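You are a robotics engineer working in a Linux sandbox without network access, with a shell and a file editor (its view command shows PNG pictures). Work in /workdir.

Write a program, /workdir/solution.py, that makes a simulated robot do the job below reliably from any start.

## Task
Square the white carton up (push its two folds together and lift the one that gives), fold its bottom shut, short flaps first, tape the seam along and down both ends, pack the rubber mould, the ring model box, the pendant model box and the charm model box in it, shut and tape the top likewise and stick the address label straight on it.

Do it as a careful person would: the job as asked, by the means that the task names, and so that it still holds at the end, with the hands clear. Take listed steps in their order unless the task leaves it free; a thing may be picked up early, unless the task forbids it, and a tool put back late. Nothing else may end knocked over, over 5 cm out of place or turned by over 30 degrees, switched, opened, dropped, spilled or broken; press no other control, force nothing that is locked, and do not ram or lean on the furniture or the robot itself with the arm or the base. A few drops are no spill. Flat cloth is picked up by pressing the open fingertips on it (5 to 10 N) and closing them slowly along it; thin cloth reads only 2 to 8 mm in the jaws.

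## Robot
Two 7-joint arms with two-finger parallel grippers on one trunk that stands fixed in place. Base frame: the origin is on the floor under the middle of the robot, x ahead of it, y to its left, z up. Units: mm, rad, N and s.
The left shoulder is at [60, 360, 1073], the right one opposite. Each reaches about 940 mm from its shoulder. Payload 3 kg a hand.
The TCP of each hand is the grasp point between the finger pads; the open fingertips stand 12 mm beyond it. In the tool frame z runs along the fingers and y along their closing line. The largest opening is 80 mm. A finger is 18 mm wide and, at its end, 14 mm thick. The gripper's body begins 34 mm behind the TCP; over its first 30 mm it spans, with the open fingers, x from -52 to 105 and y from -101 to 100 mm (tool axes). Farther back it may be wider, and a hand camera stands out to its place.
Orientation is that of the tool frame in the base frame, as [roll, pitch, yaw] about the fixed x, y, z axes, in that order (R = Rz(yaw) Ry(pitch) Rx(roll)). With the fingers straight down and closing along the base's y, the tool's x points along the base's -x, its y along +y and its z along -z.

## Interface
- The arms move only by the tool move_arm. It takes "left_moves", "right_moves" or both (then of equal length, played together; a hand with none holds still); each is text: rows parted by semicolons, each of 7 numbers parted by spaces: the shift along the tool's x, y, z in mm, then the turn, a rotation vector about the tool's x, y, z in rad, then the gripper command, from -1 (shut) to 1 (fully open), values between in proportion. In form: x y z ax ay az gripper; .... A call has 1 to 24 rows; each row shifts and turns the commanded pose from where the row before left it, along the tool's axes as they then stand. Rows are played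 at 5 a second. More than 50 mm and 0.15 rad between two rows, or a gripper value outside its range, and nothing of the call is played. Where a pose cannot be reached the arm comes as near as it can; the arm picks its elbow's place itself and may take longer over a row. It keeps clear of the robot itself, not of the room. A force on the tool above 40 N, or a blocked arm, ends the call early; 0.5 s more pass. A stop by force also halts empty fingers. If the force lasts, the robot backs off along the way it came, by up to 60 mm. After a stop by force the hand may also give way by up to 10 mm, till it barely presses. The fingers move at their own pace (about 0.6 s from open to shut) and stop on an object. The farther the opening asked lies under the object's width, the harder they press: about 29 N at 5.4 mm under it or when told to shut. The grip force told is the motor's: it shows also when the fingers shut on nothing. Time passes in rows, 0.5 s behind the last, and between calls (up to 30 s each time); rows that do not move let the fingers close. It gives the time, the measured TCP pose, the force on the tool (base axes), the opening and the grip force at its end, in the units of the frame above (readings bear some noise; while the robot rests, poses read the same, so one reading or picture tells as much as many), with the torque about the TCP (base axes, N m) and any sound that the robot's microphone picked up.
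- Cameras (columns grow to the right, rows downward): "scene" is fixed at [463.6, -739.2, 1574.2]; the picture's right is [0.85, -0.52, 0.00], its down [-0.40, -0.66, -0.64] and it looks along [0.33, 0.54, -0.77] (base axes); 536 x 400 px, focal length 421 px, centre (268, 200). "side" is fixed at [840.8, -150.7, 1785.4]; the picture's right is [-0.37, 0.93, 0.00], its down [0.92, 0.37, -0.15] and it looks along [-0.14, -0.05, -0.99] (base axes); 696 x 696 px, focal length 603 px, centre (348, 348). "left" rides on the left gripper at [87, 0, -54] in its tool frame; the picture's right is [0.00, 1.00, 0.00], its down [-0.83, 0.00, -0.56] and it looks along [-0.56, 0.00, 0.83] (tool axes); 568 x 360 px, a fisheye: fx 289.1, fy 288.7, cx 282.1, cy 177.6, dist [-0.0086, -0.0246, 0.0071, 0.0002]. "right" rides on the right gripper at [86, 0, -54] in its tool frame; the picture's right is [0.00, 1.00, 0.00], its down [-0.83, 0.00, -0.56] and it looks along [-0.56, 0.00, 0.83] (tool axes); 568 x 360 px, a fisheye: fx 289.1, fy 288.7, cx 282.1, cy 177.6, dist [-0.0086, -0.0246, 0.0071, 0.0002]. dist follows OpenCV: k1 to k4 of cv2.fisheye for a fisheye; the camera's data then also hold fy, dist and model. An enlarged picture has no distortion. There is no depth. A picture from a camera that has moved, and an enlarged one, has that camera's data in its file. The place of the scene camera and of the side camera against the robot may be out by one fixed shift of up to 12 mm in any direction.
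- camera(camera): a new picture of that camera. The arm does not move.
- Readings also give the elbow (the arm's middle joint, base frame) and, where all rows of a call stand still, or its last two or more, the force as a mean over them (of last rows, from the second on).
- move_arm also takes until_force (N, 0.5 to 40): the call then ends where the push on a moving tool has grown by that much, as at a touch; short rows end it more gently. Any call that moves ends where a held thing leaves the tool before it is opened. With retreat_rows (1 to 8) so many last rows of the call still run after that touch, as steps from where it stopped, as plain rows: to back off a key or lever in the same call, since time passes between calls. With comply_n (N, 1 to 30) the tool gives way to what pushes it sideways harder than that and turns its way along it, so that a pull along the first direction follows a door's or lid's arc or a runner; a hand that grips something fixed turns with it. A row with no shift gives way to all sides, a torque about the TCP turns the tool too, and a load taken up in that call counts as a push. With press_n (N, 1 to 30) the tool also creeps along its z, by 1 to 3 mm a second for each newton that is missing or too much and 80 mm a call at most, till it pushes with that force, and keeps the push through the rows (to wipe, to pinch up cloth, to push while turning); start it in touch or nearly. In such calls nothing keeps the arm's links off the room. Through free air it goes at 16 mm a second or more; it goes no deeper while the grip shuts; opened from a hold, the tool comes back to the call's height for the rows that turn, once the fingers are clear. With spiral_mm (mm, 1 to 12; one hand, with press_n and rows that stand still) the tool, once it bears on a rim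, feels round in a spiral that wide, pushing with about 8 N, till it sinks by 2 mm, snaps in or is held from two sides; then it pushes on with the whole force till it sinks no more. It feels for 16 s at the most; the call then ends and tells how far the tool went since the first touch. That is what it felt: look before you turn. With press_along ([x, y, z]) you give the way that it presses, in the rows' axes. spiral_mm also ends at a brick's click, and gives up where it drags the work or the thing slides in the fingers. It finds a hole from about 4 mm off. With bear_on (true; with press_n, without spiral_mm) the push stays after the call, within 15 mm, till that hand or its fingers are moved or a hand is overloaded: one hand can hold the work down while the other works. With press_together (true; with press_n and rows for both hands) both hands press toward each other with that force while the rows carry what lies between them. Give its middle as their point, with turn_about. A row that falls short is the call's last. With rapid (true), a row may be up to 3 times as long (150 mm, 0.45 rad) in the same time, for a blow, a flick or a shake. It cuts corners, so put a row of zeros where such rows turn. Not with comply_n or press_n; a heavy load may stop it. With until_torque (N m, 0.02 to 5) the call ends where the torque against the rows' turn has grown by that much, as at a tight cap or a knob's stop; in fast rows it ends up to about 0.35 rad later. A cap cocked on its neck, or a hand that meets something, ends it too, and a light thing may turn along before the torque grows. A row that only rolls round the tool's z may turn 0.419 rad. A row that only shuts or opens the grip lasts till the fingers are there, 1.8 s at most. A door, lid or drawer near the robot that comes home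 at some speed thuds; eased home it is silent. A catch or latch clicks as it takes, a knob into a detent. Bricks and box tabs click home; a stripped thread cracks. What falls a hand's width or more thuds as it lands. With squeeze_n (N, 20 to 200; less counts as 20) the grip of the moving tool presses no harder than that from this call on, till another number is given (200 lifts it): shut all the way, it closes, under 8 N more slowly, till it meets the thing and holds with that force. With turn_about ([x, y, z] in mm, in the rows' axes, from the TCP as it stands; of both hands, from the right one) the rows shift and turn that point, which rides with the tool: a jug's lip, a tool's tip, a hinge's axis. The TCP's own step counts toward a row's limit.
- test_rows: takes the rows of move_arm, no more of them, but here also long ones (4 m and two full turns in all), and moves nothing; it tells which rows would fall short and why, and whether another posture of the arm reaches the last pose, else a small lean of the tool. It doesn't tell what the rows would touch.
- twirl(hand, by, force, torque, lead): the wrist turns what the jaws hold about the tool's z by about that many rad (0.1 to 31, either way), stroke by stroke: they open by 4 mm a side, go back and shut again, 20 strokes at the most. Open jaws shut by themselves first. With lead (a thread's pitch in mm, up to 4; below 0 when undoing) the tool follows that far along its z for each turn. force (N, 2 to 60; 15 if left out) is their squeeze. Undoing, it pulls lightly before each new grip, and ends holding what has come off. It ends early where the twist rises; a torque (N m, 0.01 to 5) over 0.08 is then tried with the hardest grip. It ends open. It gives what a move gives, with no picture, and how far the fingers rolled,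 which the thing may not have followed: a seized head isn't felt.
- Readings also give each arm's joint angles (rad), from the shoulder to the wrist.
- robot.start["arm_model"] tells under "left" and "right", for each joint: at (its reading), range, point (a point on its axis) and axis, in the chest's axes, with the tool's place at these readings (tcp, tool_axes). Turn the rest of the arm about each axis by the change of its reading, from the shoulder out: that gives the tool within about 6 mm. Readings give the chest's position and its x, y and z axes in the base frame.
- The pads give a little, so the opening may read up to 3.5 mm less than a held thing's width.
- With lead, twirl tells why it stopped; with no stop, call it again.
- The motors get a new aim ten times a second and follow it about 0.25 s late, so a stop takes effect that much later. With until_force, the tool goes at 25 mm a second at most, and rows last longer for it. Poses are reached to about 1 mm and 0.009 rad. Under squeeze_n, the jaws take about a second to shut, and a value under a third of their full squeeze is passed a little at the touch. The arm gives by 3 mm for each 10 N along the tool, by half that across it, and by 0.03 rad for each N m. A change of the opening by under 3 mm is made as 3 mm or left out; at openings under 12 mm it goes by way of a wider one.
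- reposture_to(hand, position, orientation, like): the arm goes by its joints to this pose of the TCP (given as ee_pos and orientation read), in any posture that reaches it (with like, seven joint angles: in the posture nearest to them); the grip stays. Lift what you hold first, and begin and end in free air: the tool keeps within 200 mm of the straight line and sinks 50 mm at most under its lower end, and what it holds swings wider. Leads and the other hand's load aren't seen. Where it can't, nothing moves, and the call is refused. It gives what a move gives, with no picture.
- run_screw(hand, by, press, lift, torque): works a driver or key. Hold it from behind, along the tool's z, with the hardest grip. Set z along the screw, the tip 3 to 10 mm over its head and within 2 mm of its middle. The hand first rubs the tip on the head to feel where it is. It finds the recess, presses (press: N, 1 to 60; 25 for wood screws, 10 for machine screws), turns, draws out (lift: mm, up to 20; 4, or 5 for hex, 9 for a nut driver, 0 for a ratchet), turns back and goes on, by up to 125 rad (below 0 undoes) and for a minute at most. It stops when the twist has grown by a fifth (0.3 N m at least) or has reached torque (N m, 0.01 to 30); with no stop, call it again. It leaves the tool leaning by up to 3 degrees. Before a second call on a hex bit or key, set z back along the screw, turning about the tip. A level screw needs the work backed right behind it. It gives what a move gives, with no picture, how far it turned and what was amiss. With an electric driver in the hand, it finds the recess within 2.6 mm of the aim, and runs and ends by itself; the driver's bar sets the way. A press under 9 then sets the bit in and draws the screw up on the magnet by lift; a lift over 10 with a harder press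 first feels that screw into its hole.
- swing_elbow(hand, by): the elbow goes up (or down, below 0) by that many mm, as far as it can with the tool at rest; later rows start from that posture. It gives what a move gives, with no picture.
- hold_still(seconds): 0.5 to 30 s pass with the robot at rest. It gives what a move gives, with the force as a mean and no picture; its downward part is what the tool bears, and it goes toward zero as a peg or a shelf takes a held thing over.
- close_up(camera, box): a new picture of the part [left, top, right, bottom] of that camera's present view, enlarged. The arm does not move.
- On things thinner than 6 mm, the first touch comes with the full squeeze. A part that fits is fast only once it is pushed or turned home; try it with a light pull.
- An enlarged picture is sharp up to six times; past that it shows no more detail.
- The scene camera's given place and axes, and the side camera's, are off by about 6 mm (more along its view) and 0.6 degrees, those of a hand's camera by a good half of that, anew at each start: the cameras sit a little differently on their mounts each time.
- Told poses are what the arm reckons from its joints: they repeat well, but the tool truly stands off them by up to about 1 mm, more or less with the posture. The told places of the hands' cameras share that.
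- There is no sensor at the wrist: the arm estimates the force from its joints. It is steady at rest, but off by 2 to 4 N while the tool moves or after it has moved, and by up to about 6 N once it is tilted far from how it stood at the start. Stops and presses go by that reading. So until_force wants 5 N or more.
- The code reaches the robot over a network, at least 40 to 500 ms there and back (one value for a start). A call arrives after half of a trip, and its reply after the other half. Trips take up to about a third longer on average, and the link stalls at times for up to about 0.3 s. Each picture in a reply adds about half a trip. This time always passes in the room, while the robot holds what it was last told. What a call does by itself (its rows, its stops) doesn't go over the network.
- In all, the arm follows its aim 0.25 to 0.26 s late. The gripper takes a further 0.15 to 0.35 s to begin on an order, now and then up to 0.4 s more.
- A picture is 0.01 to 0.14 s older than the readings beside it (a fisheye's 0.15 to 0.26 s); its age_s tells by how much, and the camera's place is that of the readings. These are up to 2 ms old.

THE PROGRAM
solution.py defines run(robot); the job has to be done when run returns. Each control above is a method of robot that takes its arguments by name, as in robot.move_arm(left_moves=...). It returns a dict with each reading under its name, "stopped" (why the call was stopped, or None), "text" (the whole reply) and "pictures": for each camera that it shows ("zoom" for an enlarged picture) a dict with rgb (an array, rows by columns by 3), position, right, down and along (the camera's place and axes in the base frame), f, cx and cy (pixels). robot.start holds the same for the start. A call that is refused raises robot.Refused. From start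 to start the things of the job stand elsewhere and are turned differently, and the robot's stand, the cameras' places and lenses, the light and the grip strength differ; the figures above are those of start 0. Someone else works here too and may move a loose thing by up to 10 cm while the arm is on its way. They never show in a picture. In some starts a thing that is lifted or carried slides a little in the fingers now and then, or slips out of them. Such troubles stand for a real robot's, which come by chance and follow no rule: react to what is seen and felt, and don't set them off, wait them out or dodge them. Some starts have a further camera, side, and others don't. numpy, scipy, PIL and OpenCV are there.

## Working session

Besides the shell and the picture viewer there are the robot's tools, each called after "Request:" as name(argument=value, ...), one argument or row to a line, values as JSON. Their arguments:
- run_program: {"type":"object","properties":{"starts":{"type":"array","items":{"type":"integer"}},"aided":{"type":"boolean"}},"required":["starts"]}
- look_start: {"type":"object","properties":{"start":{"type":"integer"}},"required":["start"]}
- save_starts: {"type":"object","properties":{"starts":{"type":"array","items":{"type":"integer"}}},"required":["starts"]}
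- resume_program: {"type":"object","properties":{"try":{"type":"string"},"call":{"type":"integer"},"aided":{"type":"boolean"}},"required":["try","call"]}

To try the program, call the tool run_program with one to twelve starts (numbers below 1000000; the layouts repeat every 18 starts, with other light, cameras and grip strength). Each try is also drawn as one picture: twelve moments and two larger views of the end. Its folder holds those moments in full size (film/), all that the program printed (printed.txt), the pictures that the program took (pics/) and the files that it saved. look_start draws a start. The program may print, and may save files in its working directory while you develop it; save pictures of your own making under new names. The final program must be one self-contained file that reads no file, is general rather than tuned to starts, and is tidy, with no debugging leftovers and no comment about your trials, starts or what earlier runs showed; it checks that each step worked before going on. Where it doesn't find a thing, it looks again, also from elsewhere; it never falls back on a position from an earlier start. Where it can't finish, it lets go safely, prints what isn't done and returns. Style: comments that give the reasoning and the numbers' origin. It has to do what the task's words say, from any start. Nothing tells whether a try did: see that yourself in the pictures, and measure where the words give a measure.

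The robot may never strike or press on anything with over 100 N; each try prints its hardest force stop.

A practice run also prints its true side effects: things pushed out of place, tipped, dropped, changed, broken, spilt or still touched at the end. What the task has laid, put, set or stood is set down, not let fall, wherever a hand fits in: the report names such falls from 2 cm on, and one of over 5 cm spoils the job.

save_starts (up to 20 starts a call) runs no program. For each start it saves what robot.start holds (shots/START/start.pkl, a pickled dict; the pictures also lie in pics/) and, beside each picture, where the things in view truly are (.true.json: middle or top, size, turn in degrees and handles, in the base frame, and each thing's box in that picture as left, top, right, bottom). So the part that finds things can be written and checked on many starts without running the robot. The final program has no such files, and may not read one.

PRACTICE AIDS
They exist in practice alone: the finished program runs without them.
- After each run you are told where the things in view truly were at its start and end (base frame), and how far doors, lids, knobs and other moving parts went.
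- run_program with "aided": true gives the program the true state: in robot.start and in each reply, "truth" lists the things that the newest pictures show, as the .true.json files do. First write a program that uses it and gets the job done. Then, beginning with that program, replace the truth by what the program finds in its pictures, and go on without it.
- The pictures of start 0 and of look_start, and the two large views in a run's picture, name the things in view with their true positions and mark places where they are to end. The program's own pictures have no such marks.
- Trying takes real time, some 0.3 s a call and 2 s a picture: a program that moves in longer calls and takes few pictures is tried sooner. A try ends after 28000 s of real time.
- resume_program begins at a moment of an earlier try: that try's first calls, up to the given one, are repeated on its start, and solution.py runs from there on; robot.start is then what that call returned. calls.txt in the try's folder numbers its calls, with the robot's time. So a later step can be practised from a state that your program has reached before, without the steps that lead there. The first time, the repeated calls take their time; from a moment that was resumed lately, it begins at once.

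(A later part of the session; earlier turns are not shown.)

```bash
cd /workdir && cat src/a_geom.py src/b_arm.py
```

```text
import cv2
import numpy as np
from scipy.ndimage import gaussian_filter1d
from scipy.optimize import least_squares
from scipy.spatial.transform import Rotation
from scipy.special import expit, softmax

X, Y, Z = np.eye(3)
HANDS = ("left", "right")
OTHER = {"left": "right", "right": "left"}


class Trouble(Exception):
    """A step did not do what it should."""


# ---------------------------------------------------------------- geometry
# Lengths are in mm and angles in degrees; only joint angles are in rad.

def vec(*values):
    return np.array(values, float)


def sin(angle):
    return np.sin(np.radians(angle))


def cos(angle):
    return np.cos(np.radians(angle))


def norm(v):
    return np.linalg.norm(v, axis=-1)


def unit(v):
    return v / (norm(v)[..., None] + 1e-12)


def heading(v):
    return np.degrees(np.arctan2(v[1], v[0]))


def wrap(angle, period=360):
    return (angle + period / 2) % period - period / 2


def turn(axis, angle):
    return Rotation.from_rotvec(unit(axis) * np.radians(angle)).as_matrix()


def rotvec(R):
    return Rotation.from_matrix(R).as_rotvec()


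def axes(z, y):
    """Tool axes with the fingers along z and their closing line along y."""
    return np.column_stack([np.cross(y, z), y, z])


def lean(toward, tilt):
    """Fingers down, then tilted toward a level direction, closing across it.

    The hand camera trails; a negative tilt with the opposite direction puts it ahead.
    """
    return axes(toward * sin(tilt) - Z * cos(tilt), np.cross(Z, toward))


class Pose:
    """A frame. pose @ other composes it with a frame, or maps points out of it."""

    def __init__(self, p, R=np.eye(3)):
        self.p, self.R = np.asarray(p, float), R

    def __matmul__(self, other):
        if isinstance(other, Pose):
            return Pose(self @ other.p, self.R @ other.R)
        if isinstance(other, list):
            return [self @ each for each in other]
        return other @ self.R.T + self.p

    def __add__(self, shift):
        return Pose(self.p + shift, self.R)

    def back(self, distance):
        """The same pose drawn back along its own z."""
        return self + -distance * self.R[:, 2]

    def inverse(self):
        return Pose(-self.p @ self.R, self.R.T)

    def gap(self, other):
        """Distance (mm) and turn (rad) to another pose."""
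        return vec(norm(other.p - self.p), norm(rotvec(self.R.T @ other.R)))

    def toward(self, other, share):
        part = Rotation.from_rotvec(share * rotvec(self.R.T @ other.R)).as_matrix()
        return Pose(self.p + share * (other.p - self.p), self.R @ part)

    @property
    def yaw(self):
        return heading(self.R[:, 0])


def spot(x, y, z, yaw=0.0):
    """The frame of a thing that stands upright."""
    return Pose(vec(x, y, z), turn(Z, yaw))


def stacked(poses):
    return np.array([pose.p for pose in poses]), np.array([pose.R for pose in poses])


def subdivide(paths, step, angle):
    """Cuts paths of equal length into equally many steps of at most so many mm and rad."""
    fine = [path[:1] for path in paths]
    for i in range(1, len(paths[0])):
        count = int(max(max(path[i - 1].gap(path[i]) / (step, angle)) for path in paths)) + 1
        for path, out in zip(paths, fine):
            out += [path[i - 1].toward(path[i], (k + 1) / count) for k in range(count)]
    return fine


CORNERS = np.array([(x, y, z) for x in (0, 1) for y in (0, 1) for z in (0, 1)])
EDGES = np.array([(a, a | bit) for a in range(8) for bit in (1, 2, 4) if not a & bit])


def boxes(*spans):
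    """A shape: the eight corners each of boxes given as x from, to, y from, to, z from, to."""
    return np.array([np.where(CORNERS, span[1::2], span[::2]) for span in spans], float)


def brick(length, width, height):
    return boxes((-length / 2, length / 2, -width / 2, width / 2, 0, height))


def disc(radius):
    """A twelve-sided plate, as six strips across it."""
    return np.vstack([spot(0, 0, -1, yaw) @ brick(2 * radius, 0.536 * radius, 1) for yaw in range(0, 180, 30)])


def filled(shape):
    """A shape as balls (centre and radius) of no size, at most 35 mm apart."""
    points = []
    for corners in shape:
        sides = corners[[4, 2, 1]] - corners[0]
        shares = np.meshgrid(*[np.linspace(0, 1, int(side / 35) + 2) for side in norm(sides)])
        points.append(corners[0] + np.reshape(shares, (3, -1)).T @ sides)
    return np.insert(np.vstack(points), 3, 0, axis=1)


def clearance(balls, shape):
    """Least gap between balls (..., n, 4) and the boxes of a shape."""
    least = np.full(balls.shape[:-2], 1e3)
    for corners in shape:
        sides = corners[[4, 2, 1]] - corners[0]
        beyond = np.abs((balls[..., :3] - corners.mean(0)) @ unit(sides).T) - norm(sides) / 2
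        away = norm(np.maximum(beyond, 0)) + np.minimum(beyond.max(-1), 0)
        least = np.minimum(least, (away - balls[..., 3]).min(-1, initial=1e3))
    return least


def distances(points, shape):
    return clearance(np.insert(points, 3, 0, axis=-1)[..., None, :], shape)


def carried(p, R, balls):
    """Balls given in a frame, for each of several places (p, R) of that frame."""
    centres = balls[:, :3] @ np.swapaxes(R, -1, -2) + p[..., None, :]
    return np.concatenate([centres, np.broadcast_to(balls[:, 3:], centres.shape[:-1] + (1,))], -1)


# ---------------------------------------------------------------- the arms

# The gripper as balls in its tool frame, from its stated outline: palm, the palm's corners,
# the block on its back, camera, guiding grip, wrist, and the fingers half open.
HAND_BALLS = np.array(
    [(0, y, -68, 32) for y in (-70, -35, 0, 35, 70)]
    + [(0, y, z, 19) for y in (-86, 86) for z in (-51, -88)]
    + [(-36, 0, -58, 24), (90, 0, -60, 22), (-42, 42, -135, 25)]
    + [(0, 0, z, 48) for z in (-125, -165, -205, -250)]
    + [(0, y, z, 10) for y in (-35, 35) for z in (2, -20)], float)
OPEN_HAND = np.vstack([HAND_BALLS[:-4], [(0, y * k, z, 10) for y, z in ((46, 4), (54, -20)) for k in (-1, 1)]])


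class Arm:
    """Kinematics of one arm, for many postures at once.

    The robot follows rows with the least joint motion, so a path is only as good as the
    posture it starts in. This model plays paths through in advance to choose that posture.
    """

    def __init__(self, start, hand):
        model = start["arm_model"][hand]
        chest = Pose(start["chest position"], np.array(start["chest axes"]).T)
        self.zero = np.array(model["at"])
        self.low, self.high = np.array(model["range"]).T
        self.points = chest @ np.array(model["point"])
        self.axes = unit(np.array(model["axis"]) @ chest.R.T)
        self.cross = np.array([np.cross(np.eye(3), axis) for axis in self.axes])
        tool_axes = Rotation.from_matrix(np.array(model["tool_axes"]).T).as_matrix()
        self.tool = chest @ Pose(model["tcp"], tool_axes)
        self.shoulder = self.points[1]
        self.side = np.sign(self.shoulder[1])

    def forward(self, q):
        """Tool place and axes, joint points and joint axes for postures q (n, 7)."""
        R, shift = np.tile(np.eye(3), (len(q), 1, 1)), np.zeros((len(q), 3))
        points, joint_axes = np.empty((2, len(q), 7, 3))
        for i, cross in enumerate(self.cross):
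            points[:, i], joint_axes[:, i] = R @ self.points[i] + shift, R @ self.axes[i]
            a = (q[:, i] - self.zero[i])[:, None, None]
            R = R @ (np.eye(3) + np.sin(a) * cross + (1 - np.cos(a)) * (cross @ cross))
            shift = points[:, i] - R @ self.points[i]
        return R @ self.tool.p + shift, R @ self.tool.R, points, joint_axes

    def follow(self, q, p, R, steps, stops=True):
        """Moves postures to tool poses by damped least squares; gives them with their ease.

        Ease is the least room, in rad or the like, before anything limits the arm.
        With stops, a joint halts 0.1 rad short of its end and the others take over.
        """
        free = np.ones(q.shape, bool)
        for _ in range(steps):
            at, turned, points, joint_axes = self.forward(q)
            # Metres and rad, with a rad of the tool counted as 0.3 m.
            error = np.hstack([(p - at) / 1000, 0.3 * rotvec(R @ turned.transpose(0, 2, 1))])
            J = np.dstack([np.cross(joint_axes, at[:, None] - points) / 1000, 0.3 * joint_axes])
            J *= free[:, :, None]
            square = J.transpose(0, 2, 1) @ J + 1e-5 * np.eye(6)
            change = (J @ np.linalg.solve(square, error[:, :, None]))[:, :, 0]
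            q = q + change * 0.4 / np.maximum(np.abs(change).max(1, keepdims=True), 0.4)
            if stops:
                free &= (q > self.low + 0.1) & (q < self.high - 0.1)
                q = np.clip(q, self.low + 0.1, self.high - 0.1)
        elbow = points[:, 3] - self.shoulder
        room = np.column_stack([
            np.minimum(q - self.low, self.high - q),
            q[:, 3] - 0.6,                                        # the elbow is straight at 0.47
            8 * np.sqrt(np.linalg.eigvalsh(square)[:, 0]) - 0.1,  # singular postures
            (elbow[:, 2] + 170) / 300,                            # elbow near the table
            (elbow[:, 1] * self.side + 240) / 300,                # elbow near the other arm
            np.where(norm(error) > 0.003, -1, 1)])
        return q, room.min(1)

    def balls(self, q, load=None):
        """Hand, load, forearm and upper arm (60 mm in radius) as balls, for postures q."""
        p, R, points, _ = self.forward(q)
        held = HAND_BALLS if load is None else np.vstack([HAND_BALLS, load])
        links = np.hstack([np.linspace(points[:, 5], points[:, 3], 6, axis=1),
                           np.linspace(points[:, 2], points[:, 1], 4, axis=1)])
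        return np.hstack([carried(p, R, held), np.dstack([links, np.full(links.shape[:2], 60)])])

    def play(self, q, p, R, blocks, load):
        """Plays paths (one for each posture) through; gives the least ease along each.

        A gap of 50 mm between forearm and room counts as much as a rad at a joint.
        """
        ease = np.full(len(q), 1.0)
        for i in range(p.shape[1]):
            q, now = self.follow(q, p[:, i], R[:, i], 4)
            gap = clearance(self.balls(q, load)[:, -10:-4], blocks)
            ease = np.minimum(ease, np.minimum(now, gap / 50))
        return ease

    def postures(self, paths, blocks, tries, like=None, load=None):
        """For each of several equally long paths, the best starting posture and its ease."""
        seeds = np.random.default_rng(0).uniform(
            [-1.5, -0.8, -1.5, 1, -2.5, 0, -3.4], [1.5, 1.4, 1.5, 2.8, 2.5, 3, 1.9], (tries, 7))
        if like is not None:
            seeds[0] = like
        p = np.repeat([[pose.p for pose in path] for path in paths], tries, axis=0)
        R = np.repeat([[pose.R for pose in path] for path in paths], tries, axis=0)
        q = self.follow(np.tile(seeds, (len(paths), 1)), p[:, 0], R[:, 0], 18, False)[0]
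        middle = (self.low + self.high) / 2
        q, ease = self.follow(middle + wrap(q - middle, 2 * np.pi), p[:, 0], R[:, 0], 4)
        fit = ease > 0
        if fit.any():
            ease[fit] = self.play(q[fit], p[fit], R[fit], blocks, load)
        # Past 0.45 more ease buys nothing, so the shorter way there decides.
        score = ease if like is None else np.minimum(ease, 0.45) - 0.02 * norm(q - like)
        best = score.reshape(-1, tries).argmax(1) + tries * np.arange(len(paths))
        return q[best], ease[best]


class Rig:
    """The two arms, commanded by poses in the base frame."""

    def __init__(self, robot):
        self.robot = robot
        self.arms = {hand: Arm(robot.start, hand) for hand in HANDS}
        self.reading = robot.start
        # Rows count from the commanded pose, which under load is not the measured one.
        self.aim = {hand: self.pose(hand) for hand in HANDS}
        self.jaws = {hand: self.opening(hand) for hand in HANDS}
        self.load = {hand: None for hand in HANDS}
        self.room = {}
        self.sounds = []

    def pose(self, hand):
        R = Rotation.from_euler("xyz", self.reading[hand + "_orientation"]).as_matrix()
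        return Pose(self.reading[hand + "_ee_pos"], R)

    def force(self, hand):
        return vec(*self.reading[hand + "_force"])

    def opening(self, hand):
        return self.reading[hand + "_opening"]

    def joints(self, hand):
        return vec(*self.reading[hand + "_joint angles"])

    def obstacles(self, *ignored):
        return [box for name, shape in self.room.items() if name not in ignored for box in shape]

    def note(self, reading):
        self.reading = reading
        if reading.get("heard"):
            self.sounds.append(str(reading["heard"]))

    def row(self, hand, pose):
        change = self.aim[hand].inverse() @ pose
        self.aim[hand] = pose
        numbers = [*change.p, *rotvec(change.R), np.clip(self.jaws[hand] / 40 - 1, -1, 1)]
        return " ".join("%.4f" % number for number in numbers)

    def move(self, paths, step=40, angle=0.14, rest=0, **options):
        """Plays each hand's list of poses, together, at so many mm and rad a row.

        Tells whether a touch that was asked for (until_force) ended it.
        """
        fine = subdivide([[self.aim[hand]] + path for hand, path in paths.items()], step, angle)
        fine = [path[1:] + path[-1:] * rest for path in fine]
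        for first in range(0, len(fine[0]), 24):
            rows = {hand + "_moves": ";".join(self.row(hand, pose) for pose in path[first:first + 24])
                    for hand, path in zip(paths, fine)}
            self.note(self.robot.move_arm(**rows, **options))
            stop = self.reading["stopped"]
            short = [hand for hand in paths if hand + " hand out of" in self.reading["text"]]
            # A stop leaves both hands at their measured poses.
            for hand in (HANDS if stop else short):
                self.aim[hand] = self.pose(hand)
            if stop and "until_force" in options:
                return True
            if stop or short:
                raise Trouble(stop or "the %s arm did not reach its pose" % short[0])
        return False

    def go(self, hand, path, **options):
        return self.move({hand: path if isinstance(path, list) else [path]}, **options)

    def shift(self, hand, by, **options):
        return self.go(hand, self.aim[hand] + by, **options)

    def touch(self, hand, by, force=6):
        """Moves by at most so much, until the hand meets something; gives where it did."""
        if not self.shift(hand, by, step=3, until_force=force):
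            raise Trouble("the %s hand did not feel what it went for" % hand)
        return self.pose(hand)

    def bear(self, hand, force, along=-Z, most=20):
        """Presses on, by so many mm at most, till the push has grown by about that force.

        The arm gives 0.35 mm or more for each newton, so these steps don't overshoot.
        """
        start, idle = self.aim[hand].p, self.force(hand)
        while norm(self.aim[hand].p - start) < most:
            missing = force + (self.force(hand) - idle) @ along
            if missing < 0.2 * force:
                return
            self.shift(hand, 0.35 * missing * along, step=2.5)
        raise Trouble("the %s hand found nothing to bear on" % hand)

    def grip(self, hand, opening, **options):
        if opening != self.jaws[hand]:
            self.jaws[hand] = opening
            self.shift(hand, 0, **options)

    def other_arm(self, hand):
        other = OTHER[hand]
        return self.arms[other].balls(self.joints(other)[None], self.load[other])

    def gaps(self, hand, q):
        """For postures q, the least room to spare; the robot wants 50 mm between its arms."""
        mine, theirs = self.arms[hand].balls(q, self.load[hand]), self.other_arm(hand)

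        def between(a, b):
            a, b = a[:, :, None], b[:, None]
            return (norm(a[..., :3] - b[..., :3]) - a[..., 3] - b[..., 3]).min((1, 2))

        return np.min([clearance(mine, self.obstacles()), between(mine, theirs) - 50,
                       between(mine[:, :-10], mine[:, -4:]) - 20], axis=0)

    def routes(self, hand, goal):
        """Joint paths to a posture, straight or by way of one other, best first."""
        arm, here = self.arms[hand], self.joints(hand)
        wanted = min(50, self.gaps(hand, np.array([here, goal])).min() - 5)
        spread = np.linspace(0, 0.9, 120)[:, None] * np.random.default_rng(0).normal(size=(120, 7))
        found = []
        for via in np.clip((here + goal) / 2 + spread, arm.low + 0.1, arm.high - 0.1):
            q = np.vstack([np.linspace(here, via, 16), np.linspace(via, goal, 16)])
            gap = self.gaps(hand, q).min()
            if gap >= wanted and via[3] > 0.7:
                yield [here, via, goal] if found else [here, goal]
            found.append((gap, via))
        gap, via = max(found, key=lambda each: each[0])
        if gap > min(15, wanted):
            yield [here, via, goal]

    def travel(self, hand, *paths):
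        """Goes through free air to the start of a path, in the posture that suits the path.

        Of several paths, the earlier the better, it takes one that comes easy; gives that path.
        """
        here = self.joints(hand)
        q, ease = self.arms[hand].postures(subdivide(paths, 50, 0.2), self.obstacles(),
                                           max(24, 96 // len(paths)), here, self.load[hand])
        ease = np.minimum(ease, self.gaps(hand, q) / 100)
        if ease.max() <= 0:
            raise Trouble("the %s arm cannot reach its work" % hand)
        score = np.minimum(ease, 0.3) - 0.02 * norm(q - here) - np.linspace(0, 0.2, len(paths))
        best = np.where(ease > 0, score, -np.inf).argmax()
        self.assume(hand, q[best])
        self.go(hand, paths[best][0])
        return paths[best]

    def assume(self, hand, goal):
        for _ in range(4):
            for route in self.routes(hand, goal):
                # The robot plans long joint moves by itself, in wide swings; hops of at most
                # 0.8 rad go straight, so they stay on the route that was checked.
                hops = [q for a, b in zip(route, route[1:])
                        for q in np.linspace(a, b, int(np.abs(b - a).max() / 0.8) + 2)[1:]]
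                done = 0
                while done < len(hops) and self.hop(hand, hops[done]):
                    done += 1
                if done == len(hops):
                    return
                if done:
                    break
        raise Trouble("the %s arm found no free way" % hand)

    def hop(self, hand, q):
        p, R = self.arms[hand].forward(q[None])[:2]
        try:
            self.note(self.robot.reposture_to(
                hand=hand, position=p[0].tolist(), like=q.tolist(),
                orientation=Rotation.from_matrix(R[0]).as_euler("xyz").tolist()))
        except self.robot.Refused:
            return False
        self.aim[hand] = self.pose(hand)
        if self.reading["stopped"]:
            raise Trouble(self.reading["stopped"])
        return True

    def park(self, hand):
        """Takes a hand up and aside, out of the other's way and view."""
        aside = Pose(vec(420, self.arms[hand].side * 500 - 120, 1180), lean(X, 0))
        if norm(self.aim[hand].p - aside.p) > 10:
            self.travel(hand, [aside])
```

```bash
cd /workdir && cat src/d_paths.py src/f_sites.py
```

```text
# ---------------------------------------------------------------- hand paths
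# Each is given in the frame of the thing worked on, so that the same path serves to choose
# a place for the work and to do it. The squared carton's frame lies amid its walls, x along
# its length (away from the robot), y to the left, z up.

LENGTH, WIDTH, BOARD, FLAP = 210, 150, 3.5, 76      # inside; the wall creases are inside, too
LONG_CREASE, SHORT_CREASE = 48, 44.5                # the flaps' creases, from the walls' middle
RIM = LONG_CREASE + FLAP                            # the edge of an upright long flap
LID = LONG_CREASE + BOARD / 2                       # the outside of a shut end
OUTER = vec(LENGTH / 2 + BOARD, WIDTH / 2 + BOARD)  # the outside of the walls
FLAT = LENGTH + WIDTH + 1                           # fold to fold, as delivered
TIP = 12                                            # fingertips beyond the TCP
SIDE = {"left": 1, "right": -1}


def fingertips(point, toward, tilt):
    """A leaning hand whose lowest fingertip edge (the tips are 18 wide) is at a height."""
    return Pose(point + 9 * abs(sin(tilt)) * Z, lean(toward, tilt)).back(TIP)


def before(grasp):
    """Short of a grasp, where the hand's camera sees the whole thing."""
    return grasp + 45 * grasp.R[:, 0] * (1, 1, 0) + 100 * Z


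def dragging(height):
    """Ways to bear on the middle of the flat or shut carton. Only upright pads grip card."""
    return [fingertips(height * Z, toward, 0) for toward in (Y, X, -Y, -X)]


def pinching():
    """Ways to take the open carton by an upright long flap, 15 mm below its edge."""
    return [Pose(vec(0, side * (OUTER[1] - BOARD / 2), RIM - 15), lean(toward, 0))
            for toward in (X, -X) for side in (-1, 1)]


SLIDE = 80      # the carton slides along as it opens, which leaves both hands room at its ends
OPENING = (0, 2, 8, 8.3, 8.6, 9, 10, 12, 14, 16, 20, *range(24, 91, 6))


def squaring(hand, angle):
    """A hand on its fold of the carton opened by an angle (frame: under the flat carton's middle).

    The right fingers lean, so that the fold rides on them and can turn. The squeeze of
    10 mm (20 N) makes the carton open rather than lift, and is eased once it has. From
    54 degrees on the wall bears on the block on the left hand's back instead; that hand
    rises a little faster than the wall, which would else wedge under it.
    """
    squeeze = np.interp(angle, [0, 2, 8, 9, 16, 40, 66, 90], [0, 3, 3, 10, 10, 3, 5, 3]) * X
    fold = (np.interp(angle, [20, 72], [0, SLIDE]) - FLAT / 2) * X
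    wall = X * cos(angle) + Z * sin(angle)
    proud = BOARD * sin(angle) * X
    if hand == "right":
        foot = vec(LENGTH + 7, 0, np.interp(angle, [0, 2, 20, 60], [15, 10, 10, 13]))
        return Pose(fold + foot + WIDTH * wall + proud - squeeze, lean(-X, -15))
    R = lean(X, np.clip((angle - 50) / 4, 0, 10))
    if angle < 54:
        return Pose(fold + vec(-9, 0, np.interp(angle, [36, 42, 48], [15, 16, 20])) + squeeze, R)
    return Pose(fold + 8 * Z + 66 * wall - proud + squeeze - R @ vec(-46, 0, -38), R)


LYING = Pose(vec(SLIDE + (LENGTH - FLAT) / 2, 0, OUTER[1]), turn(X, 90))    # where squaring leaves it


def locking():
    """The left hand folds in the near short flap of the lying carton.

    The hand is nearly level, with the upper long flap between palm and camera, and turns
    toward the opening so that the palm stays off the wall's edge. Its fingertip's corner
    pushes 45 to 37 mm from the crease.
    """
    path = []
    for angle in range(-20, 116, 9):
        R = turn(X, -90) @ lean(-turn(Z, np.clip(angle / 2 - 15, 0, 35)) @ X, -82)
        corner = vec(-OUTER[0], 20, SHORT_CREASE) + (45 - angle / 12) * vec(sin(angle), 0, cos(angle))
        path.append(Pose(corner - R @ vec(0, -14, TIP), R))
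    return [path[0].back(15) + 170 * Y, path[0].back(15)] + path


def rolled(carton, axis, angle, shape):
    """A carton's pose turned about a level axis through it, and resting on the bench again."""
    turned = Pose(carton.p, turn(axis, angle) @ carton.R)
    return turned + ((carton @ shape)[..., 2].min() - (turned @ shape)[..., 2].min()) * Z


def rolling(hand, carton, axis, angle, shape, grasp):
    """One of two level hands that take the carton between them and roll its top away.

    axis points to the left hand, grasp is that hand's point on the carton. The cameras start
    underneath, as only then the wrists have half a turn to go. The hands rock on their
    fingertips by 6 degrees to keep camera and wrist off the bench. 4.5 mm of squeeze a
    side make 9 N. Gives approach, carry and retreat.
    """
    inward, point = -SIDE[hand] * axis, carton.R @ grasp
    point = point - (point @ axis) * (axis + inward)
    grip = carton.inverse() @ Pose(carton.p + point, axes(inward, np.cross(Z, inward)))

    def hold(roll, lift, gap):
        rocked = grip @ Pose(0 * Z, turn(Y, 6 * cos(roll)))
        return (rolled(carton, axis, roll, shape) @ rocked).back(TIP) + (lift * Z - gap * inward)

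    return ([hold(0, 130, 45), hold(0, 0, 25), hold(0, 0, -4.5)],
            [hold(roll, 14, -4.5) for roll in range(0, angle + 1, 10)] + [hold(angle, 1, -4.5)],
            [hold(angle, 1, 25), hold(angle, 130, 45)])


def creasing(end, start=0):
    """The right hand folds a short flap (end: 1 far, -1 near) in from some angle to past level.

    Pushed on its face, a flap would slide the light carton away; so the pads bear on its
    edge and drag that round. The right long flap stands between palm and camera, and the
    camera's stalk over it limits the depth.
    """
    def at(angle, above):
        crease = vec(end * (OUTER[0] - BOARD / 2), -32, SHORT_CREASE)
        return fingertips(crease + FLAP * vec(-end * sin(angle), 0, cos(angle)) + above * Z, Y, -8)

    arc = [at(a, np.interp(a, [0, 50], [-6, -2])) for a in np.linspace(start, 103, 24)]
    return [at(start, 125 - FLAP * cos(start)), at(start, 8)] + arc + [at(90, 125)]


def holding_short_flaps(gap=0):
    """The open right hand keeps both short flaps down, leaving the left long flap room.

    It comes down astride the gap between their edges, and follows the higher edge inward.
    """
    return [fingertips(vec(x * gap, y, SHORT_CREASE + z), Y, -8)
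            for x, y, z in ((0, -32, 190), (1, -32, 95), (1, -34, 48), (-1.5, -38, 20), (-2, -42, -14))]


def folding(hand, start=0):
    """A hand drags the edge of the long flap on its side round by the ends of its pads.

    It comes from outside and nudges the carton by 5 mm, so that the edge is sure to lie amid
    the pads. Then it presses by 7 mm, which makes 13 N. Past 45 degrees the lower rim of the
    fingertips takes over, on the flap's face. Gives approach, both halves of the fold, and
    the way back as the flap springs up.
    """
    inward = -SIDE[hand] * Y

    def flap(angle):
        return Z * cos(angle) + inward * sin(angle)

    def at(angle, beyond, short=0):
        crease = LONG_CREASE * Z + (5 - short - OUTER[1] + BOARD / 2) * inward
        rolled_on = np.interp(angle, [45, 90], [0, 1]) * Z - 9 * (flap(max(angle, 45)) - flap(45))
        return Pose(crease + (FLAP + 1 + beyond) * flap(angle) + rolled_on, lean(inward, 45)).back(TIP + 1)

    return ([at(-30, 125), at(start, 40, 20), at(start, 0, 20), at(start, 0)],
            [at(*k) for k in np.linspace((start, -7), (40, -9), 10)], [at(a, -9) for a in range(45, 96, 5)],
            [at(a, -8) for a in range(90, 39, -10)] + [at(30, 45), at(-30, 125)])


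def holding_long_flaps():
    """The left hand keeps both long flaps down at the near end, a finger on each."""
    return [fingertips(vec(-57, 0, LID + z), X, 35) for z in (150, 70, -5)]


def steadying():
    """The left hand gives way to the tape gun, then bears on the lid beside the seam."""
    return [fingertips(vec(-65, 0, LID + 70), X, 35), fingertips(vec(-60, 170, LID + 80), turn(Z, -40) @ X, 30)] + [
        fingertips(vec(-20, y, LID + z), -Y, 30) for y, z in ((130, 70), (55, 30), (55, 3))]


# The tape gun's frame lies at its roller, x from handle to nose, y toward the blade.
GUN_GRIP = Pose(vec(-184, 33, 0), lean(X, 0))       # the handle, as near the roller as it goes
ROLLER = 13


def gun_at(x, z, swing):
    """The hand with the roller over the seam, the nose down, then swung toward the near end."""
    nose = -Z * cos(swing) - X * sin(swing)
    return Pose(vec(x, 0, LID + z), np.column_stack([nose, np.cross(-Y, nose), -Y])) @ GUN_GRIP


def taping():
    """The gun's way in parts: onto the far wall, up it, onto the lid, along the seam in two
    stretches, onto the near wall, down it, the cut, and away.

    At the corners the roller eases off, lest it catch under the flaps' edges. For the cut
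    the gun swings back till its blade meets the wall.
    """
    wall = OUTER[0] + ROLLER
    return [[gun_at(*k) for k in part] for part in (
        ((wall + 20, 110, 25), (wall + 15, 30, 38), (wall + 12, -55, 38), (wall - 3, -55, 38)),
        ((wall - 3, -8, 38), (wall + 3, 4, 36)),
        ((114, 10, 33), (108, 11, 30), (100, 9, 25), (90, 7, 20)),
        ((40, 7, 15),),
        ((-20, 8, 0), (-100, 8, -15)),
        ((-108, 10, -18), (-116, 7, -42), (3 - wall, 0, -62), (6 - wall, -8, -70)),
        ((7 - wall, -58, -70),),
        ((4 - wall, -58, -40), (1 - wall, -58, -35)),
        ((-wall - 25, -58, -35), (-wall - 25, 70, -20)))]


def packing(y, camera):
    """Fingers down inside the carton; the palm fits only at its middle, along its length."""
    return [Pose(vec(0, y, z), lean(-camera * Y, 0)) for z in (RIM + 60, -30)]


def labelling(flip, slope, above, ahead=0):
    """The hand that holds the label's near end (label's frame; x away from that end).

    The first 38 mm stay straight in the jaws, sloping down to where the label bends.
    """
    R = axes(X * cos(slope) - Z * sin(slope), flip * (X * sin(slope) + Z * cos(slope)))
    return Pose(vec(ahead - 19, 0, above), R).back(31)


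# ---------------------------------------------------------------- choosing where to work

OPEN, SHUT = np.zeros(4), np.full(4, 90.0)
# The two rolls. Their grasps are high enough for the cameras, which reach down by 100 mm.
STANDING_UP = (-X, 90, carton_shape(OPEN, OPEN), vec(-OUTER[0], 52, 10))
TURNING_OVER = (Y, 180, carton_shape(OPEN, SHUT), vec(0, OUTER[1], -10))
HANDLE = Pose(vec(44.5, 0, 29), lean(X, 0))     # the hand on the lying gun
GUN_LOAD = filled(HANDLE.inverse() @ THINGS["gun"].bulk)
LABEL = spot(0, 33, LID)        # along the carton, wholly on one long flap, as the leaflet shows


def sparse(path):
    """A path without the poses that lie close behind another."""
    kept = path[:1]
    for pose in path[1:]:
        if max(pose.gap(kept[-1]) / (30, 0.15)) > 1 or pose is path[-1]:
            kept.append(pose)
    return subdivide([kept], 60, 0.25)[0]


class Work:
    """What the hands do with the carton in one place: paths in its frame, the hardest first."""

    def __init__(self, yaws, paths, load=None):
        self.yaws, self.paths = yaws, [(hand, sparse(path)) for hand, path in paths]
        swept = [carried(*stacked(path), HAND_BALLS) for _, path in self.paths]
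        if load is not None:
            swept.append(carried(*stacked(self.paths[0][1]), load))
        balls = np.vstack([each.reshape(-1, 4) for each in swept])
        self.balls = balls[np.unique(np.round(balls / 20), axis=0, return_index=True)[1]]


def erecting():
    return Work(range(-120, -69, 6),
                [(hand, sum(rolling(hand, LYING, *STANDING_UP), [])) for hand in HANDS] + [("left", LYING @ locking())]
                + [(hand, [squaring(hand, 0) + -12 * SIDE[hand] * X] + [squaring(hand, a) for a in OPENING])
                   for hand in HANDS])


def sealing():
    return Work(range(-48, 31, 6),
                [("right", sum(taping(), [])), ("left", holding_long_flaps()), ("left", steadying()),
                 ("right", creasing(1) + creasing(-1) + holding_short_flaps())]
                + [(hand, sum(folding(hand)[:3], [])) for hand in HANDS], GUN_LOAD)


def turning_over():
    return Work(range(-36, 25, 6), [(hand, sum(rolling(hand, spot(0, 0, 0), *TURNING_OVER), []))
                                    for hand in HANDS])


def filling():
    return Work(range(-72, 1, 12), [("left", packing(side * 24, side)) for side in (-1, 1)])


def addressing():
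    return Work(range(-96, 1, 12),
                [("left", LABEL @ [labelling(1, 30, 120), labelling(1, 45, 4), labelling(1, 45, 11, -35)]),
                 ("right", LABEL @ [fingertips(vec(x, 0, z), -X, 30) for x, z in ((90, 90), (40, 0))])])


class Planner:
    """Chooses places for the carton that leave the arms ease and the other things alone."""

    def __init__(self, rig, eyes):
        self.rig, self.eyes = rig, eyes

    def gaps(self, poses, balls, names):
        """For balls carried to each of several upright poses, the gap to each of some things."""
        gaps, (p, R) = [np.full(len(poses), 1e3)], stacked(poses)
        for shape in [self.rig.room[name] for name in names if name in self.rig.room]:
            low = (poses[0] @ balls[:, :3])[:, 2] - balls[:, 3] < shape[..., 2].max() + 25
            gaps.append(np.concatenate([clearance(carried(p[i:i + 50], R[i:i + 50], balls[low]), shape)
                                        for i in range(0, len(p), 50)]))
        return np.array(gaps)

    def footing(self, poses):
        """How far the middle two thirds of the carton's outline keep from the bench's edge."""
        return carried(*stacked(poses), filled(brick(170, 100, 1)))[..., 0].min(1) - self.eyes.front

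    def site(self, start, shape, work):
        """The best pose for some work. 25 mm of room count as much as 0.25 of ease; more is no use."""
        sites = [start] + [spot(x, y, start.p[2], yaw) for x in np.arange(self.eyes.front + 70, 800, 15)
                           for y in range(-460, 41, 20) for yaw in work.yaws]
        balls = np.vstack([filled(shape), work.balls])
        room = self.gaps(sites, balls, ("leaflet", "feeder", "gun")).min(0)
        room = np.minimum(np.minimum(room, self.footing(sites) - 10), 25) / 100
        # Each of the goods in the way would have to be moved first, and so would the carton.
        cost = 0.06 * (self.gaps(sites, balls, GOODS) < 4).sum(0) + np.array(
            [0.04 * (site is not start) + start.gap(site) @ (1e-4, 1e-2) for site in sites])
        order = [i for i in np.argsort(cost - room) if room[i] > 0]
        score = np.full(len(sites), -np.inf)
        for first in range(0, len(order), 150):
            batch = np.array(order[first:first + 150])
            ease = room[batch]
            for hand, path in work.paths:
                hopeful = (ease > 0) & (ease - cost[batch] > score.max() + 0.01)
                batch, ease = batch[hopeful], ease[hopeful]
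                if len(batch):
                    ease = np.minimum(ease, self.rig.arms[hand].postures(
                        [sites[i] @ path for i in batch], self.rig.obstacles("carton", *GOODS), 24)[1])
            score[batch] = np.where(ease > 0, ease - cost[batch], -np.inf)
        if score.max() == -np.inf:
            raise Trouble("the bench has no place with room and reach for the next step")
        self.last = score.max() + cost[score.argmax()], room[score.argmax()], cost[score.argmax()], len(order)
        return sites[score.argmax()]

    def slide(self, start, goal, shape):
        """A way for the carton over the bench, straight or by way of one other pose."""
        balls, ways = filled(shape), []
        spread = np.linspace(0, 1, 80)[:, None] * np.random.default_rng(0).normal(size=(80, 3))
        for x, y, yaw in spread * (80, 80, 30):
            way = subdivide([[start, start.toward(goal, 0.5) @ spot(x, y, 0, yaw), goal]], 25, 0.14)[0]
            room = self.gaps(way[1:], balls, ("leaflet", "feeder", "gun")).min()
            hit = (self.gaps(way[1:], balls, GOODS).min(1) < 4).sum()
            ways.append((min(room, self.footing(way).min(), 15) - 8 * hit - 0.2 * len(way), way))
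        return max(ways, key=lambda each: each[0])[1]
```

```bash
cd /workdir && cat src/g_job.py
```

```text
# ---------------------------------------------------------------- the job

def close(a, b, mm, degrees):
    return max(a.gap(b) / (mm, np.radians(degrees))) < 1


class Job:
    def __init__(self, robot):
        self.rig = Rig(robot)
        self.eyes = Eyes(self.rig)
        self.planner = Planner(self.rig, self.eyes)
        self.steps = [("find the things", self.eyes.survey),
                      ("make room for the carton", lambda: self.bring(erecting())),
                      ("square the carton up", self.square),
                      ("lock", self.lock),
                      ("stand the carton on its top", self.stand_up),
                      ("move", lambda: self.bring(sealing())),
                      ("fold the bottom shut", self.fold),
                      ("gun", self.take_gun),
                      ("tape the bottom", self.tape),
                      ("move", lambda: self.bring(turning_over())),
                      ("turn the carton over", self.turn_over)]

    @property
    def carton(self):
        return self.eyes.places["carton"]

    # ------------------------------------------------------------ moving things about

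    def hover(self, hand, name, grasps, onward=lambda grasp: []):
        """Brings a hand over the best of some grasps on a thing; gives it in the thing's frame.

        Things may be moved while the arm is on its way, so the hand stops short, where its
        camera sees the whole thing, and seeks it again.
        """
        self.rig.park(OTHER[hand])
        for _ in range(4):
            place = self.eyes.places[name]
            paths = [place @ [before(grasp), grasp] + onward(grasp) for grasp in grasps()]
            grasp = place.inverse() @ self.rig.travel(hand, *paths)[1]
            seen = self.eyes.recognise(name, [self.eyes.shoot(hand)])
            if seen and close(place, seen, 10, 8):
                self.rig.go(hand, [seen @ grasp + z * Z for z in (80, 35)])
                return grasp
            if not seen:
                self.eyes.find(name, hand, [])
        raise Trouble("the %s does not stay in one place" % name)

    def take_stand(self, paths, opening):
        """Brings hands to the starts of their paths on the carton, and looks at it from there."""
        for _ in range(4):
            carton = self.carton
            for hand, path in paths.items():
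                self.rig.grip(hand, opening)
                self.rig.travel(hand, carton @ sparse(path))
            seen = self.eyes.recognise("carton", [self.eyes.shoot(hand) for hand in paths])
            if seen and close(carton, seen, 10, 5):
                return
            if not seen:
                self.eyes.find("carton", hand, [])
        raise Trouble("the carton is not seen from where the hands begin")

    def bring(self, work):
        """Slides the carton to a place that suits some work, and clears the goods from there."""
        shape = self.carton.inverse() @ self.rig.room["carton"]
        site = self.planner.site(self.carton, shape, work)
        for _ in range(6):
            way = self.planner.slide(self.carton, site, shape)
            swept = np.vstack([carried(site.p, site.R, work.balls), *carried(*stacked(way), filled(shape))])
            for name in GOODS:
                if name in self.rig.room and clearance(swept, self.rig.room[name]) < 4:
                    self.set_aside(name, swept)
            if close(self.carton, site, 8, 3):
                return
            self.drag(way)
        raise Trouble("the carton does not follow the hand")

    def drag(self, way):
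        """Slides the carton by an upright flap, or else by bearing on it."""
        rig, eyes = self.rig, self.eyes
        pinch = eyes.skew and eyes.upper[1] < 20
        grasps = pinching() if pinch else dragging(LID if eyes.skew else 12)
        rig.grip("right", 40 if pinch else 80)
        grasp = self.hover("right", "carton", lambda: grasps, lambda grasp: [pose @ grasp for pose in way])
        rig.go("right", self.carton @ grasp + 4 * Z, step=15)
        if pinch:
            rig.grip("right", 0)
            rig.shift("right", 3 * Z)
        else:
            rig.bear("right", 10)
        grasp = self.carton.inverse() @ rig.aim["right"]
        rig.go("right", [pose @ grasp for pose in way[1:]], step=12, angle=0.05)
        rig.grip("right", 40 if pinch else 80)
        rig.shift("right", 130 * Z)
        eyes.place("carton", way[-1])
        eyes.find("carton", "right", [eyes.shoot("right")])

    def grasps(self, name, offsets):
        """The ways to take one of the goods that keep the open hand off all else, best first.

        offsets(half) tells where the thing's middle may lie along the tool's x.
        """
        size, found = np.ptp(GOODS[name].shape, (0, 1)), []
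        for toward in (X, -X, Y, -Y):
            for offset in offsets(abs(size @ toward) / 2):
                grasp = Pose(offset * toward + max(size[2] - 10, TIP + 3) * Z, lean(toward, 0))
                pose = self.eyes.places[name] @ grasp
                gap = clearance(carried(pose.p, pose.R, OPEN_HAND), self.rig.obstacles("bench", name))
                if gap > 0:
                    found.append((min(gap, 8, 40 - abs(size @ grasp.R[:, 1]) / 2) - abs(offset) / 20, grasp))
        return [grasp for _, grasp in sorted(found, key=lambda each: -each[0])]

    def pick(self, hand, name, grasps, opening, squeeze):
        """Lifts a thing by one of some grasps(); gives the hand's pose in the thing's frame."""
        rig, thing = self.rig, THINGS[name]
        for _ in range(4):
            rig.grip(hand, opening)
            grasp = self.hover(hand, name, grasps)
            if not rig.go(hand, self.eyes.places[name] @ grasp, until_force=7):
                rig.grip(hand, 0, squeeze_n=squeeze)
            rig.shift(hand, 130 * Z, step=25)
            if abs(rig.opening(hand) - np.ptp(thing.shape @ grasp.R[:, 1])) < 7:
                rig.load[hand] = filled(grasp.inverse() @ thing.bulk)
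                del rig.room[name]
                return grasp
        raise Trouble("the %s could not be picked up" % name)

    def set_down(self, hand, pose):
        """Lowers a hand's load till it stands, and lets go."""
        rig = self.rig
        rig.go(hand, pose + 8 * Z, step=25)
        rig.touch(hand, -20 * Z, 5)
        rig.grip(hand, min(rig.opening(hand) + 14, 80))
        rig.load[hand] = None

    def put(self, hand, name, grasp, places):
        """Stands the held thing at the best of some places on the bench."""
        path = self.rig.travel(hand, *[[place @ grasp + z * Z for z in (110, 0)] for place in places])
        self.set_down(hand, path[1])
        self.rig.shift(hand, 60 * Z)
        self.rig.jaws[hand] = 80
        self.rig.go(hand, before(path[1]))
        self.eyes.place(name, path[1] @ grasp.inverse())
        self.eyes.find(name, hand, [self.eyes.shoot(hand)])

    def set_aside(self, name, swept):
        R = self.eyes.places[name].R
        grasp = self.pick("left", name, lambda: self.grasps(name, lambda half: (0, half - 12, 12 - half)), 80, 20)
        self.put("left", name, grasp, [Pose(p, R) for p in self.eyes.free_spots(vec(450, 300, 0), 85, swept)[:12]])

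    # ------------------------------------------------------------ setting the carton up

    def square(self):
        rig = self.rig

        def beside(hand, height):
            return squaring(hand, 0) + vec(-12 * SIDE[hand], 0, height)

        self.take_stand({hand: [beside(hand, 110)] + [squaring(hand, a) for a in OPENING] for hand in HANDS}, 50)
        flat = self.carton
        rig.move({hand: flat @ [beside(hand, 30), beside(hand, 5)] for hand in HANDS}, step=20)
        # The left fold is only 7 mm high, so that hand feels for the bench.
        low = (rig.touch("left", -15 * Z).p - (flat @ beside("left", -3)).p) * Z
        rig.move({"left": [flat @ beside("left", 0) + low, flat @ squaring("left", 0) + low],
                  "right": flat @ [beside("right", 0), squaring("right", 0) + 5 * X]}, step=5)
        # Where the right hand feels the carton against the left tells its length to the millimetre.
        slack = {"left": low, "right": rig.touch("right", flat.R @ X * -15).p - (flat @ squaring("right", 0)).p}
        print('slack',flat.R.T@slack['right'])
        for part in (OPENING[:19],OPENING[19:]):
            rig.move({hand: [flat @ squaring(hand, a) + slack[hand] for a in part] for hand in HANDS}, step=4)
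            st(part[-1]); snap('left')
        rig.bear("right", 22, rig.aim["right"].R[:, 2], 40); st('cradle'); snap('left')
        self.eyes.lower, self.eyes.upper, self.eyes.skew = OPEN, OPEN, 90
        lying = self.eyes.place("carton", flat @ LYING)
        rig.go("left", [rig.aim["left"] + lying.R @ by for by in (vec(-15, 0, 0), vec(-40, 20, 0))], step=8)
        rig.shift("left", 180 * Z)

    def lock(self):
        rig, eyes = self.rig, self.eyes
        for _ in range(3):
            eyes.recognise("carton", [eyes.look("left", self.carton.p, self.carton.yaw + 55, 380, 45)]); tr('',T=DBG['last']); st('')
            if abs(eyes.skew - 90) < 1.5:
                break
            rig.shift("right", -WIDTH * cos(eyes.skew) * self.carton.R[:, 0], step=3)
        lying = self.carton
        rig.grip("left", 0)
        path = rig.travel("left", lying @ locking())
        rig.go("left", path[1]); snap('left','pre')
        for part in (path[2:8],path[8:11],path[11:13],path[13:]):
            rig.go("left", part, step=6); st('lock'); snap('left','lock')
        rig.go("left", path[::-1], step=25)
        rig.go("right", [rig.aim["right"] + lying.R @ by for by in (vec(6, 10, 0), vec(40, 40, 0))], step=5)
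        rig.shift("right", 100 * Z)
        eyes.upper = vec(0, 0, 52, 0)
        eyes.recognise("carton", [eyes.look("left", self.carton.p, self.carton.yaw + 55, 380, 45)]); tr('',T=DBG['last'])

    def roll(self, carton, axis, angle, shape, grasp):
        rig = self.rig
        parts = {hand: rolling(hand, carton, carton.R @ axis, angle, shape, grasp) for hand in HANDS}
        for hand in HANDS:
            rig.grip(hand, 40)
            rig.travel(hand, sparse(sum(parts[hand], [])))
        for k, step in enumerate((15, 15, 10)):
            rig.move({hand: parts[hand][k] for hand in HANDS}, step=step, angle=0.1)
            st('roll'); snap('scene','roll',carton.p)
        return rolled(carton, carton.R @ axis, angle, shape)

    def stand_up(self):
        self.eyes.place("carton", self.roll(self.carton, *STANDING_UP))
        self.eyes.recognise("carton", [self.eyes.look(hand, self.carton.p, -SIDE[hand] * 50) for hand in HANDS]); tr('',T=DBG['last'])

    # ------------------------------------------------------------ shutting and taping an end

    def crease(self):
        """Overbends the short flaps; each springs back by half, far enough in for one hand to hold both."""
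        rig, eyes = self.rig, self.eyes
        for _ in range(5):
            self.take_stand({"left": sum(folding("left"), []),
                             "right": holding_short_flaps() + creasing(1) + creasing(-1)}, 70)
            k = 0 if eyes.upper[0] < eyes.upper[2] else 2
            if eyes.upper[k] > 49:
                return
            path = self.carton @ creasing(1 - k, eyes.upper[k])
            rig.grip("right", 0)
            rig.go("right", path[:2])
            rig.go("right", path[2:-1], step=6); st('cr',['right']); snap('left')
            rig.go("right", [path[-1], self.carton @ holding_short_flaps()[0]])
            eyes.upper = np.where(np.arange(4) == k, 65, eyes.upper)
        raise Trouble("the short flaps do not stay in")

    def fold(self):
        rig, eyes = self.rig, self.eyes
        self.crease()
        rig.grip("right", 80)
        gap = FLAP * (sin(eyes.upper[2]) - sin(eyes.upper[0])) / 2
        rig.go("right", self.carton @ holding_short_flaps(gap), step=12); st('hold'); snap('left','hold')
        for hand, k in (("left", 1), ("right", 3)):
            approach, first, second, back = self.carton @ list(folding(hand, eyes.upper[k]))
            rig.go(hand, approach[1:-1], step=25)
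            rig.go(hand, approach[-1:] + first[:1], step=5); st('0',[hand]); snap('left')
            rig.go(hand, first[1:5], step=5); st('18',[hand]); snap('left')
            rig.go(hand, first[5:], step=5); st('40',[hand]); snap('left','f40')
            if hand == "left":
                rig.shift("right", 130 * Z, step=15)
                rig.shift("right", self.carton.R @ vec(0, -100, 40))
            rig.go(hand, second, step=8); st('95',[hand]); snap('left','f95')
            rig.go(hand, back)
            eyes.upper = vec(87, 45, 87, 45 * (hand == "right"))
            eyes.place("carton", self.carton)
            self.take_stand({hand: sum(folding(hand), []) for hand in HANDS}, 70)

    def take_gun(self):
        rig, eyes = self.rig, self.eyes
        self.pick("right", "gun", lambda: [HANDLE], 60, 200)
        rig.travel("right", self.carton @ sparse(sum(taping(), [])))
        eyes.find("carton", "left", [eyes.look("left", self.carton.p + 60 * Z, self.carton.yaw - 50, 400, 55)])

    def press_roller(self, along, give):
        """Shifts the gun till the wrist gives by so many mm at the roller; gives that shift.

        The tape sticks from 4 N on, which is within the force reading's error. The give tells
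        it better: a newton is 1 mm on the walls and 0.4 mm on the lid.
        """
        rig, shift = self.rig, 0
        for _ in range(6):
            aim, at = (pose @ GUN_GRIP.inverse().p for pose in (rig.aim["right"], rig.pose("right")))
            missing = give - (aim - at) @ along
            if abs(missing) < 1:
                break
            rig.shift("right", missing * along, step=3); gr('  press')
            shift += missing
        return shift * along

    def tape(self):
        rig, eyes = self.rig, self.eyes
        carton, ahead = self.carton, self.carton.R[:, 0]
        parts = iter(carton @ taping())
        hold, steady = carton @ holding_long_flaps(), carton @ steadying()

        def draw(shift=0, step=7):
            rig.go("right", [pose + shift for pose in next(parts)], step=step); gr('draw')

        rig.grip("left", 70)
        rig.travel("left", sparse(hold + steady))
        rig.go("left", hold[1:], step=12); st('hold'); snap('left')
        draw(step=20)
        draw(self.press_roller(-ahead, 6.5))
        draw()
        down = self.press_roller(-Z, 4.5)
        draw(down)
        rig.go("left", steady[:3], step=25)
        draw(down)
        rig.go("left", steady[3:], step=20)
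        rig.bear("left", 14)
        draw(down)
        inward = self.press_roller(ahead, 6.5)
        draw(down + inward)
        draw(down + inward)
        draw(step=15)
        rig.go("left", steady[:1:-1], step=25)
        eyes.upper = SHUT
        eyes.place("carton", carton)
        self.put("right", "gun", HANDLE, [eyes.places["gun"]])
        for h,a in (("left",-35),("right",140)):
            eyes.recognise("carton",[eyes.look(h,self.carton.p,self.carton.yaw+a,380,50)]); snap(h,'res',self.carton.p,150)

    def turn_over(self):
        eyes = self.eyes
        carton = self.roll(self.carton, *TURNING_OVER)
        eyes.lower, eyes.upper, eyes.skew = SHUT, OPEN, 90
        eyes.place("carton", carton @ Pose(0 * Z, turn(Y, 180)))
        eyes.find("carton", "left", [eyes.look(hand, self.carton.p, -SIDE[hand] * 50) for hand in HANDS])


def run(robot):
    job = Job(robot)
    for name, step in job.steps:
        step()
```

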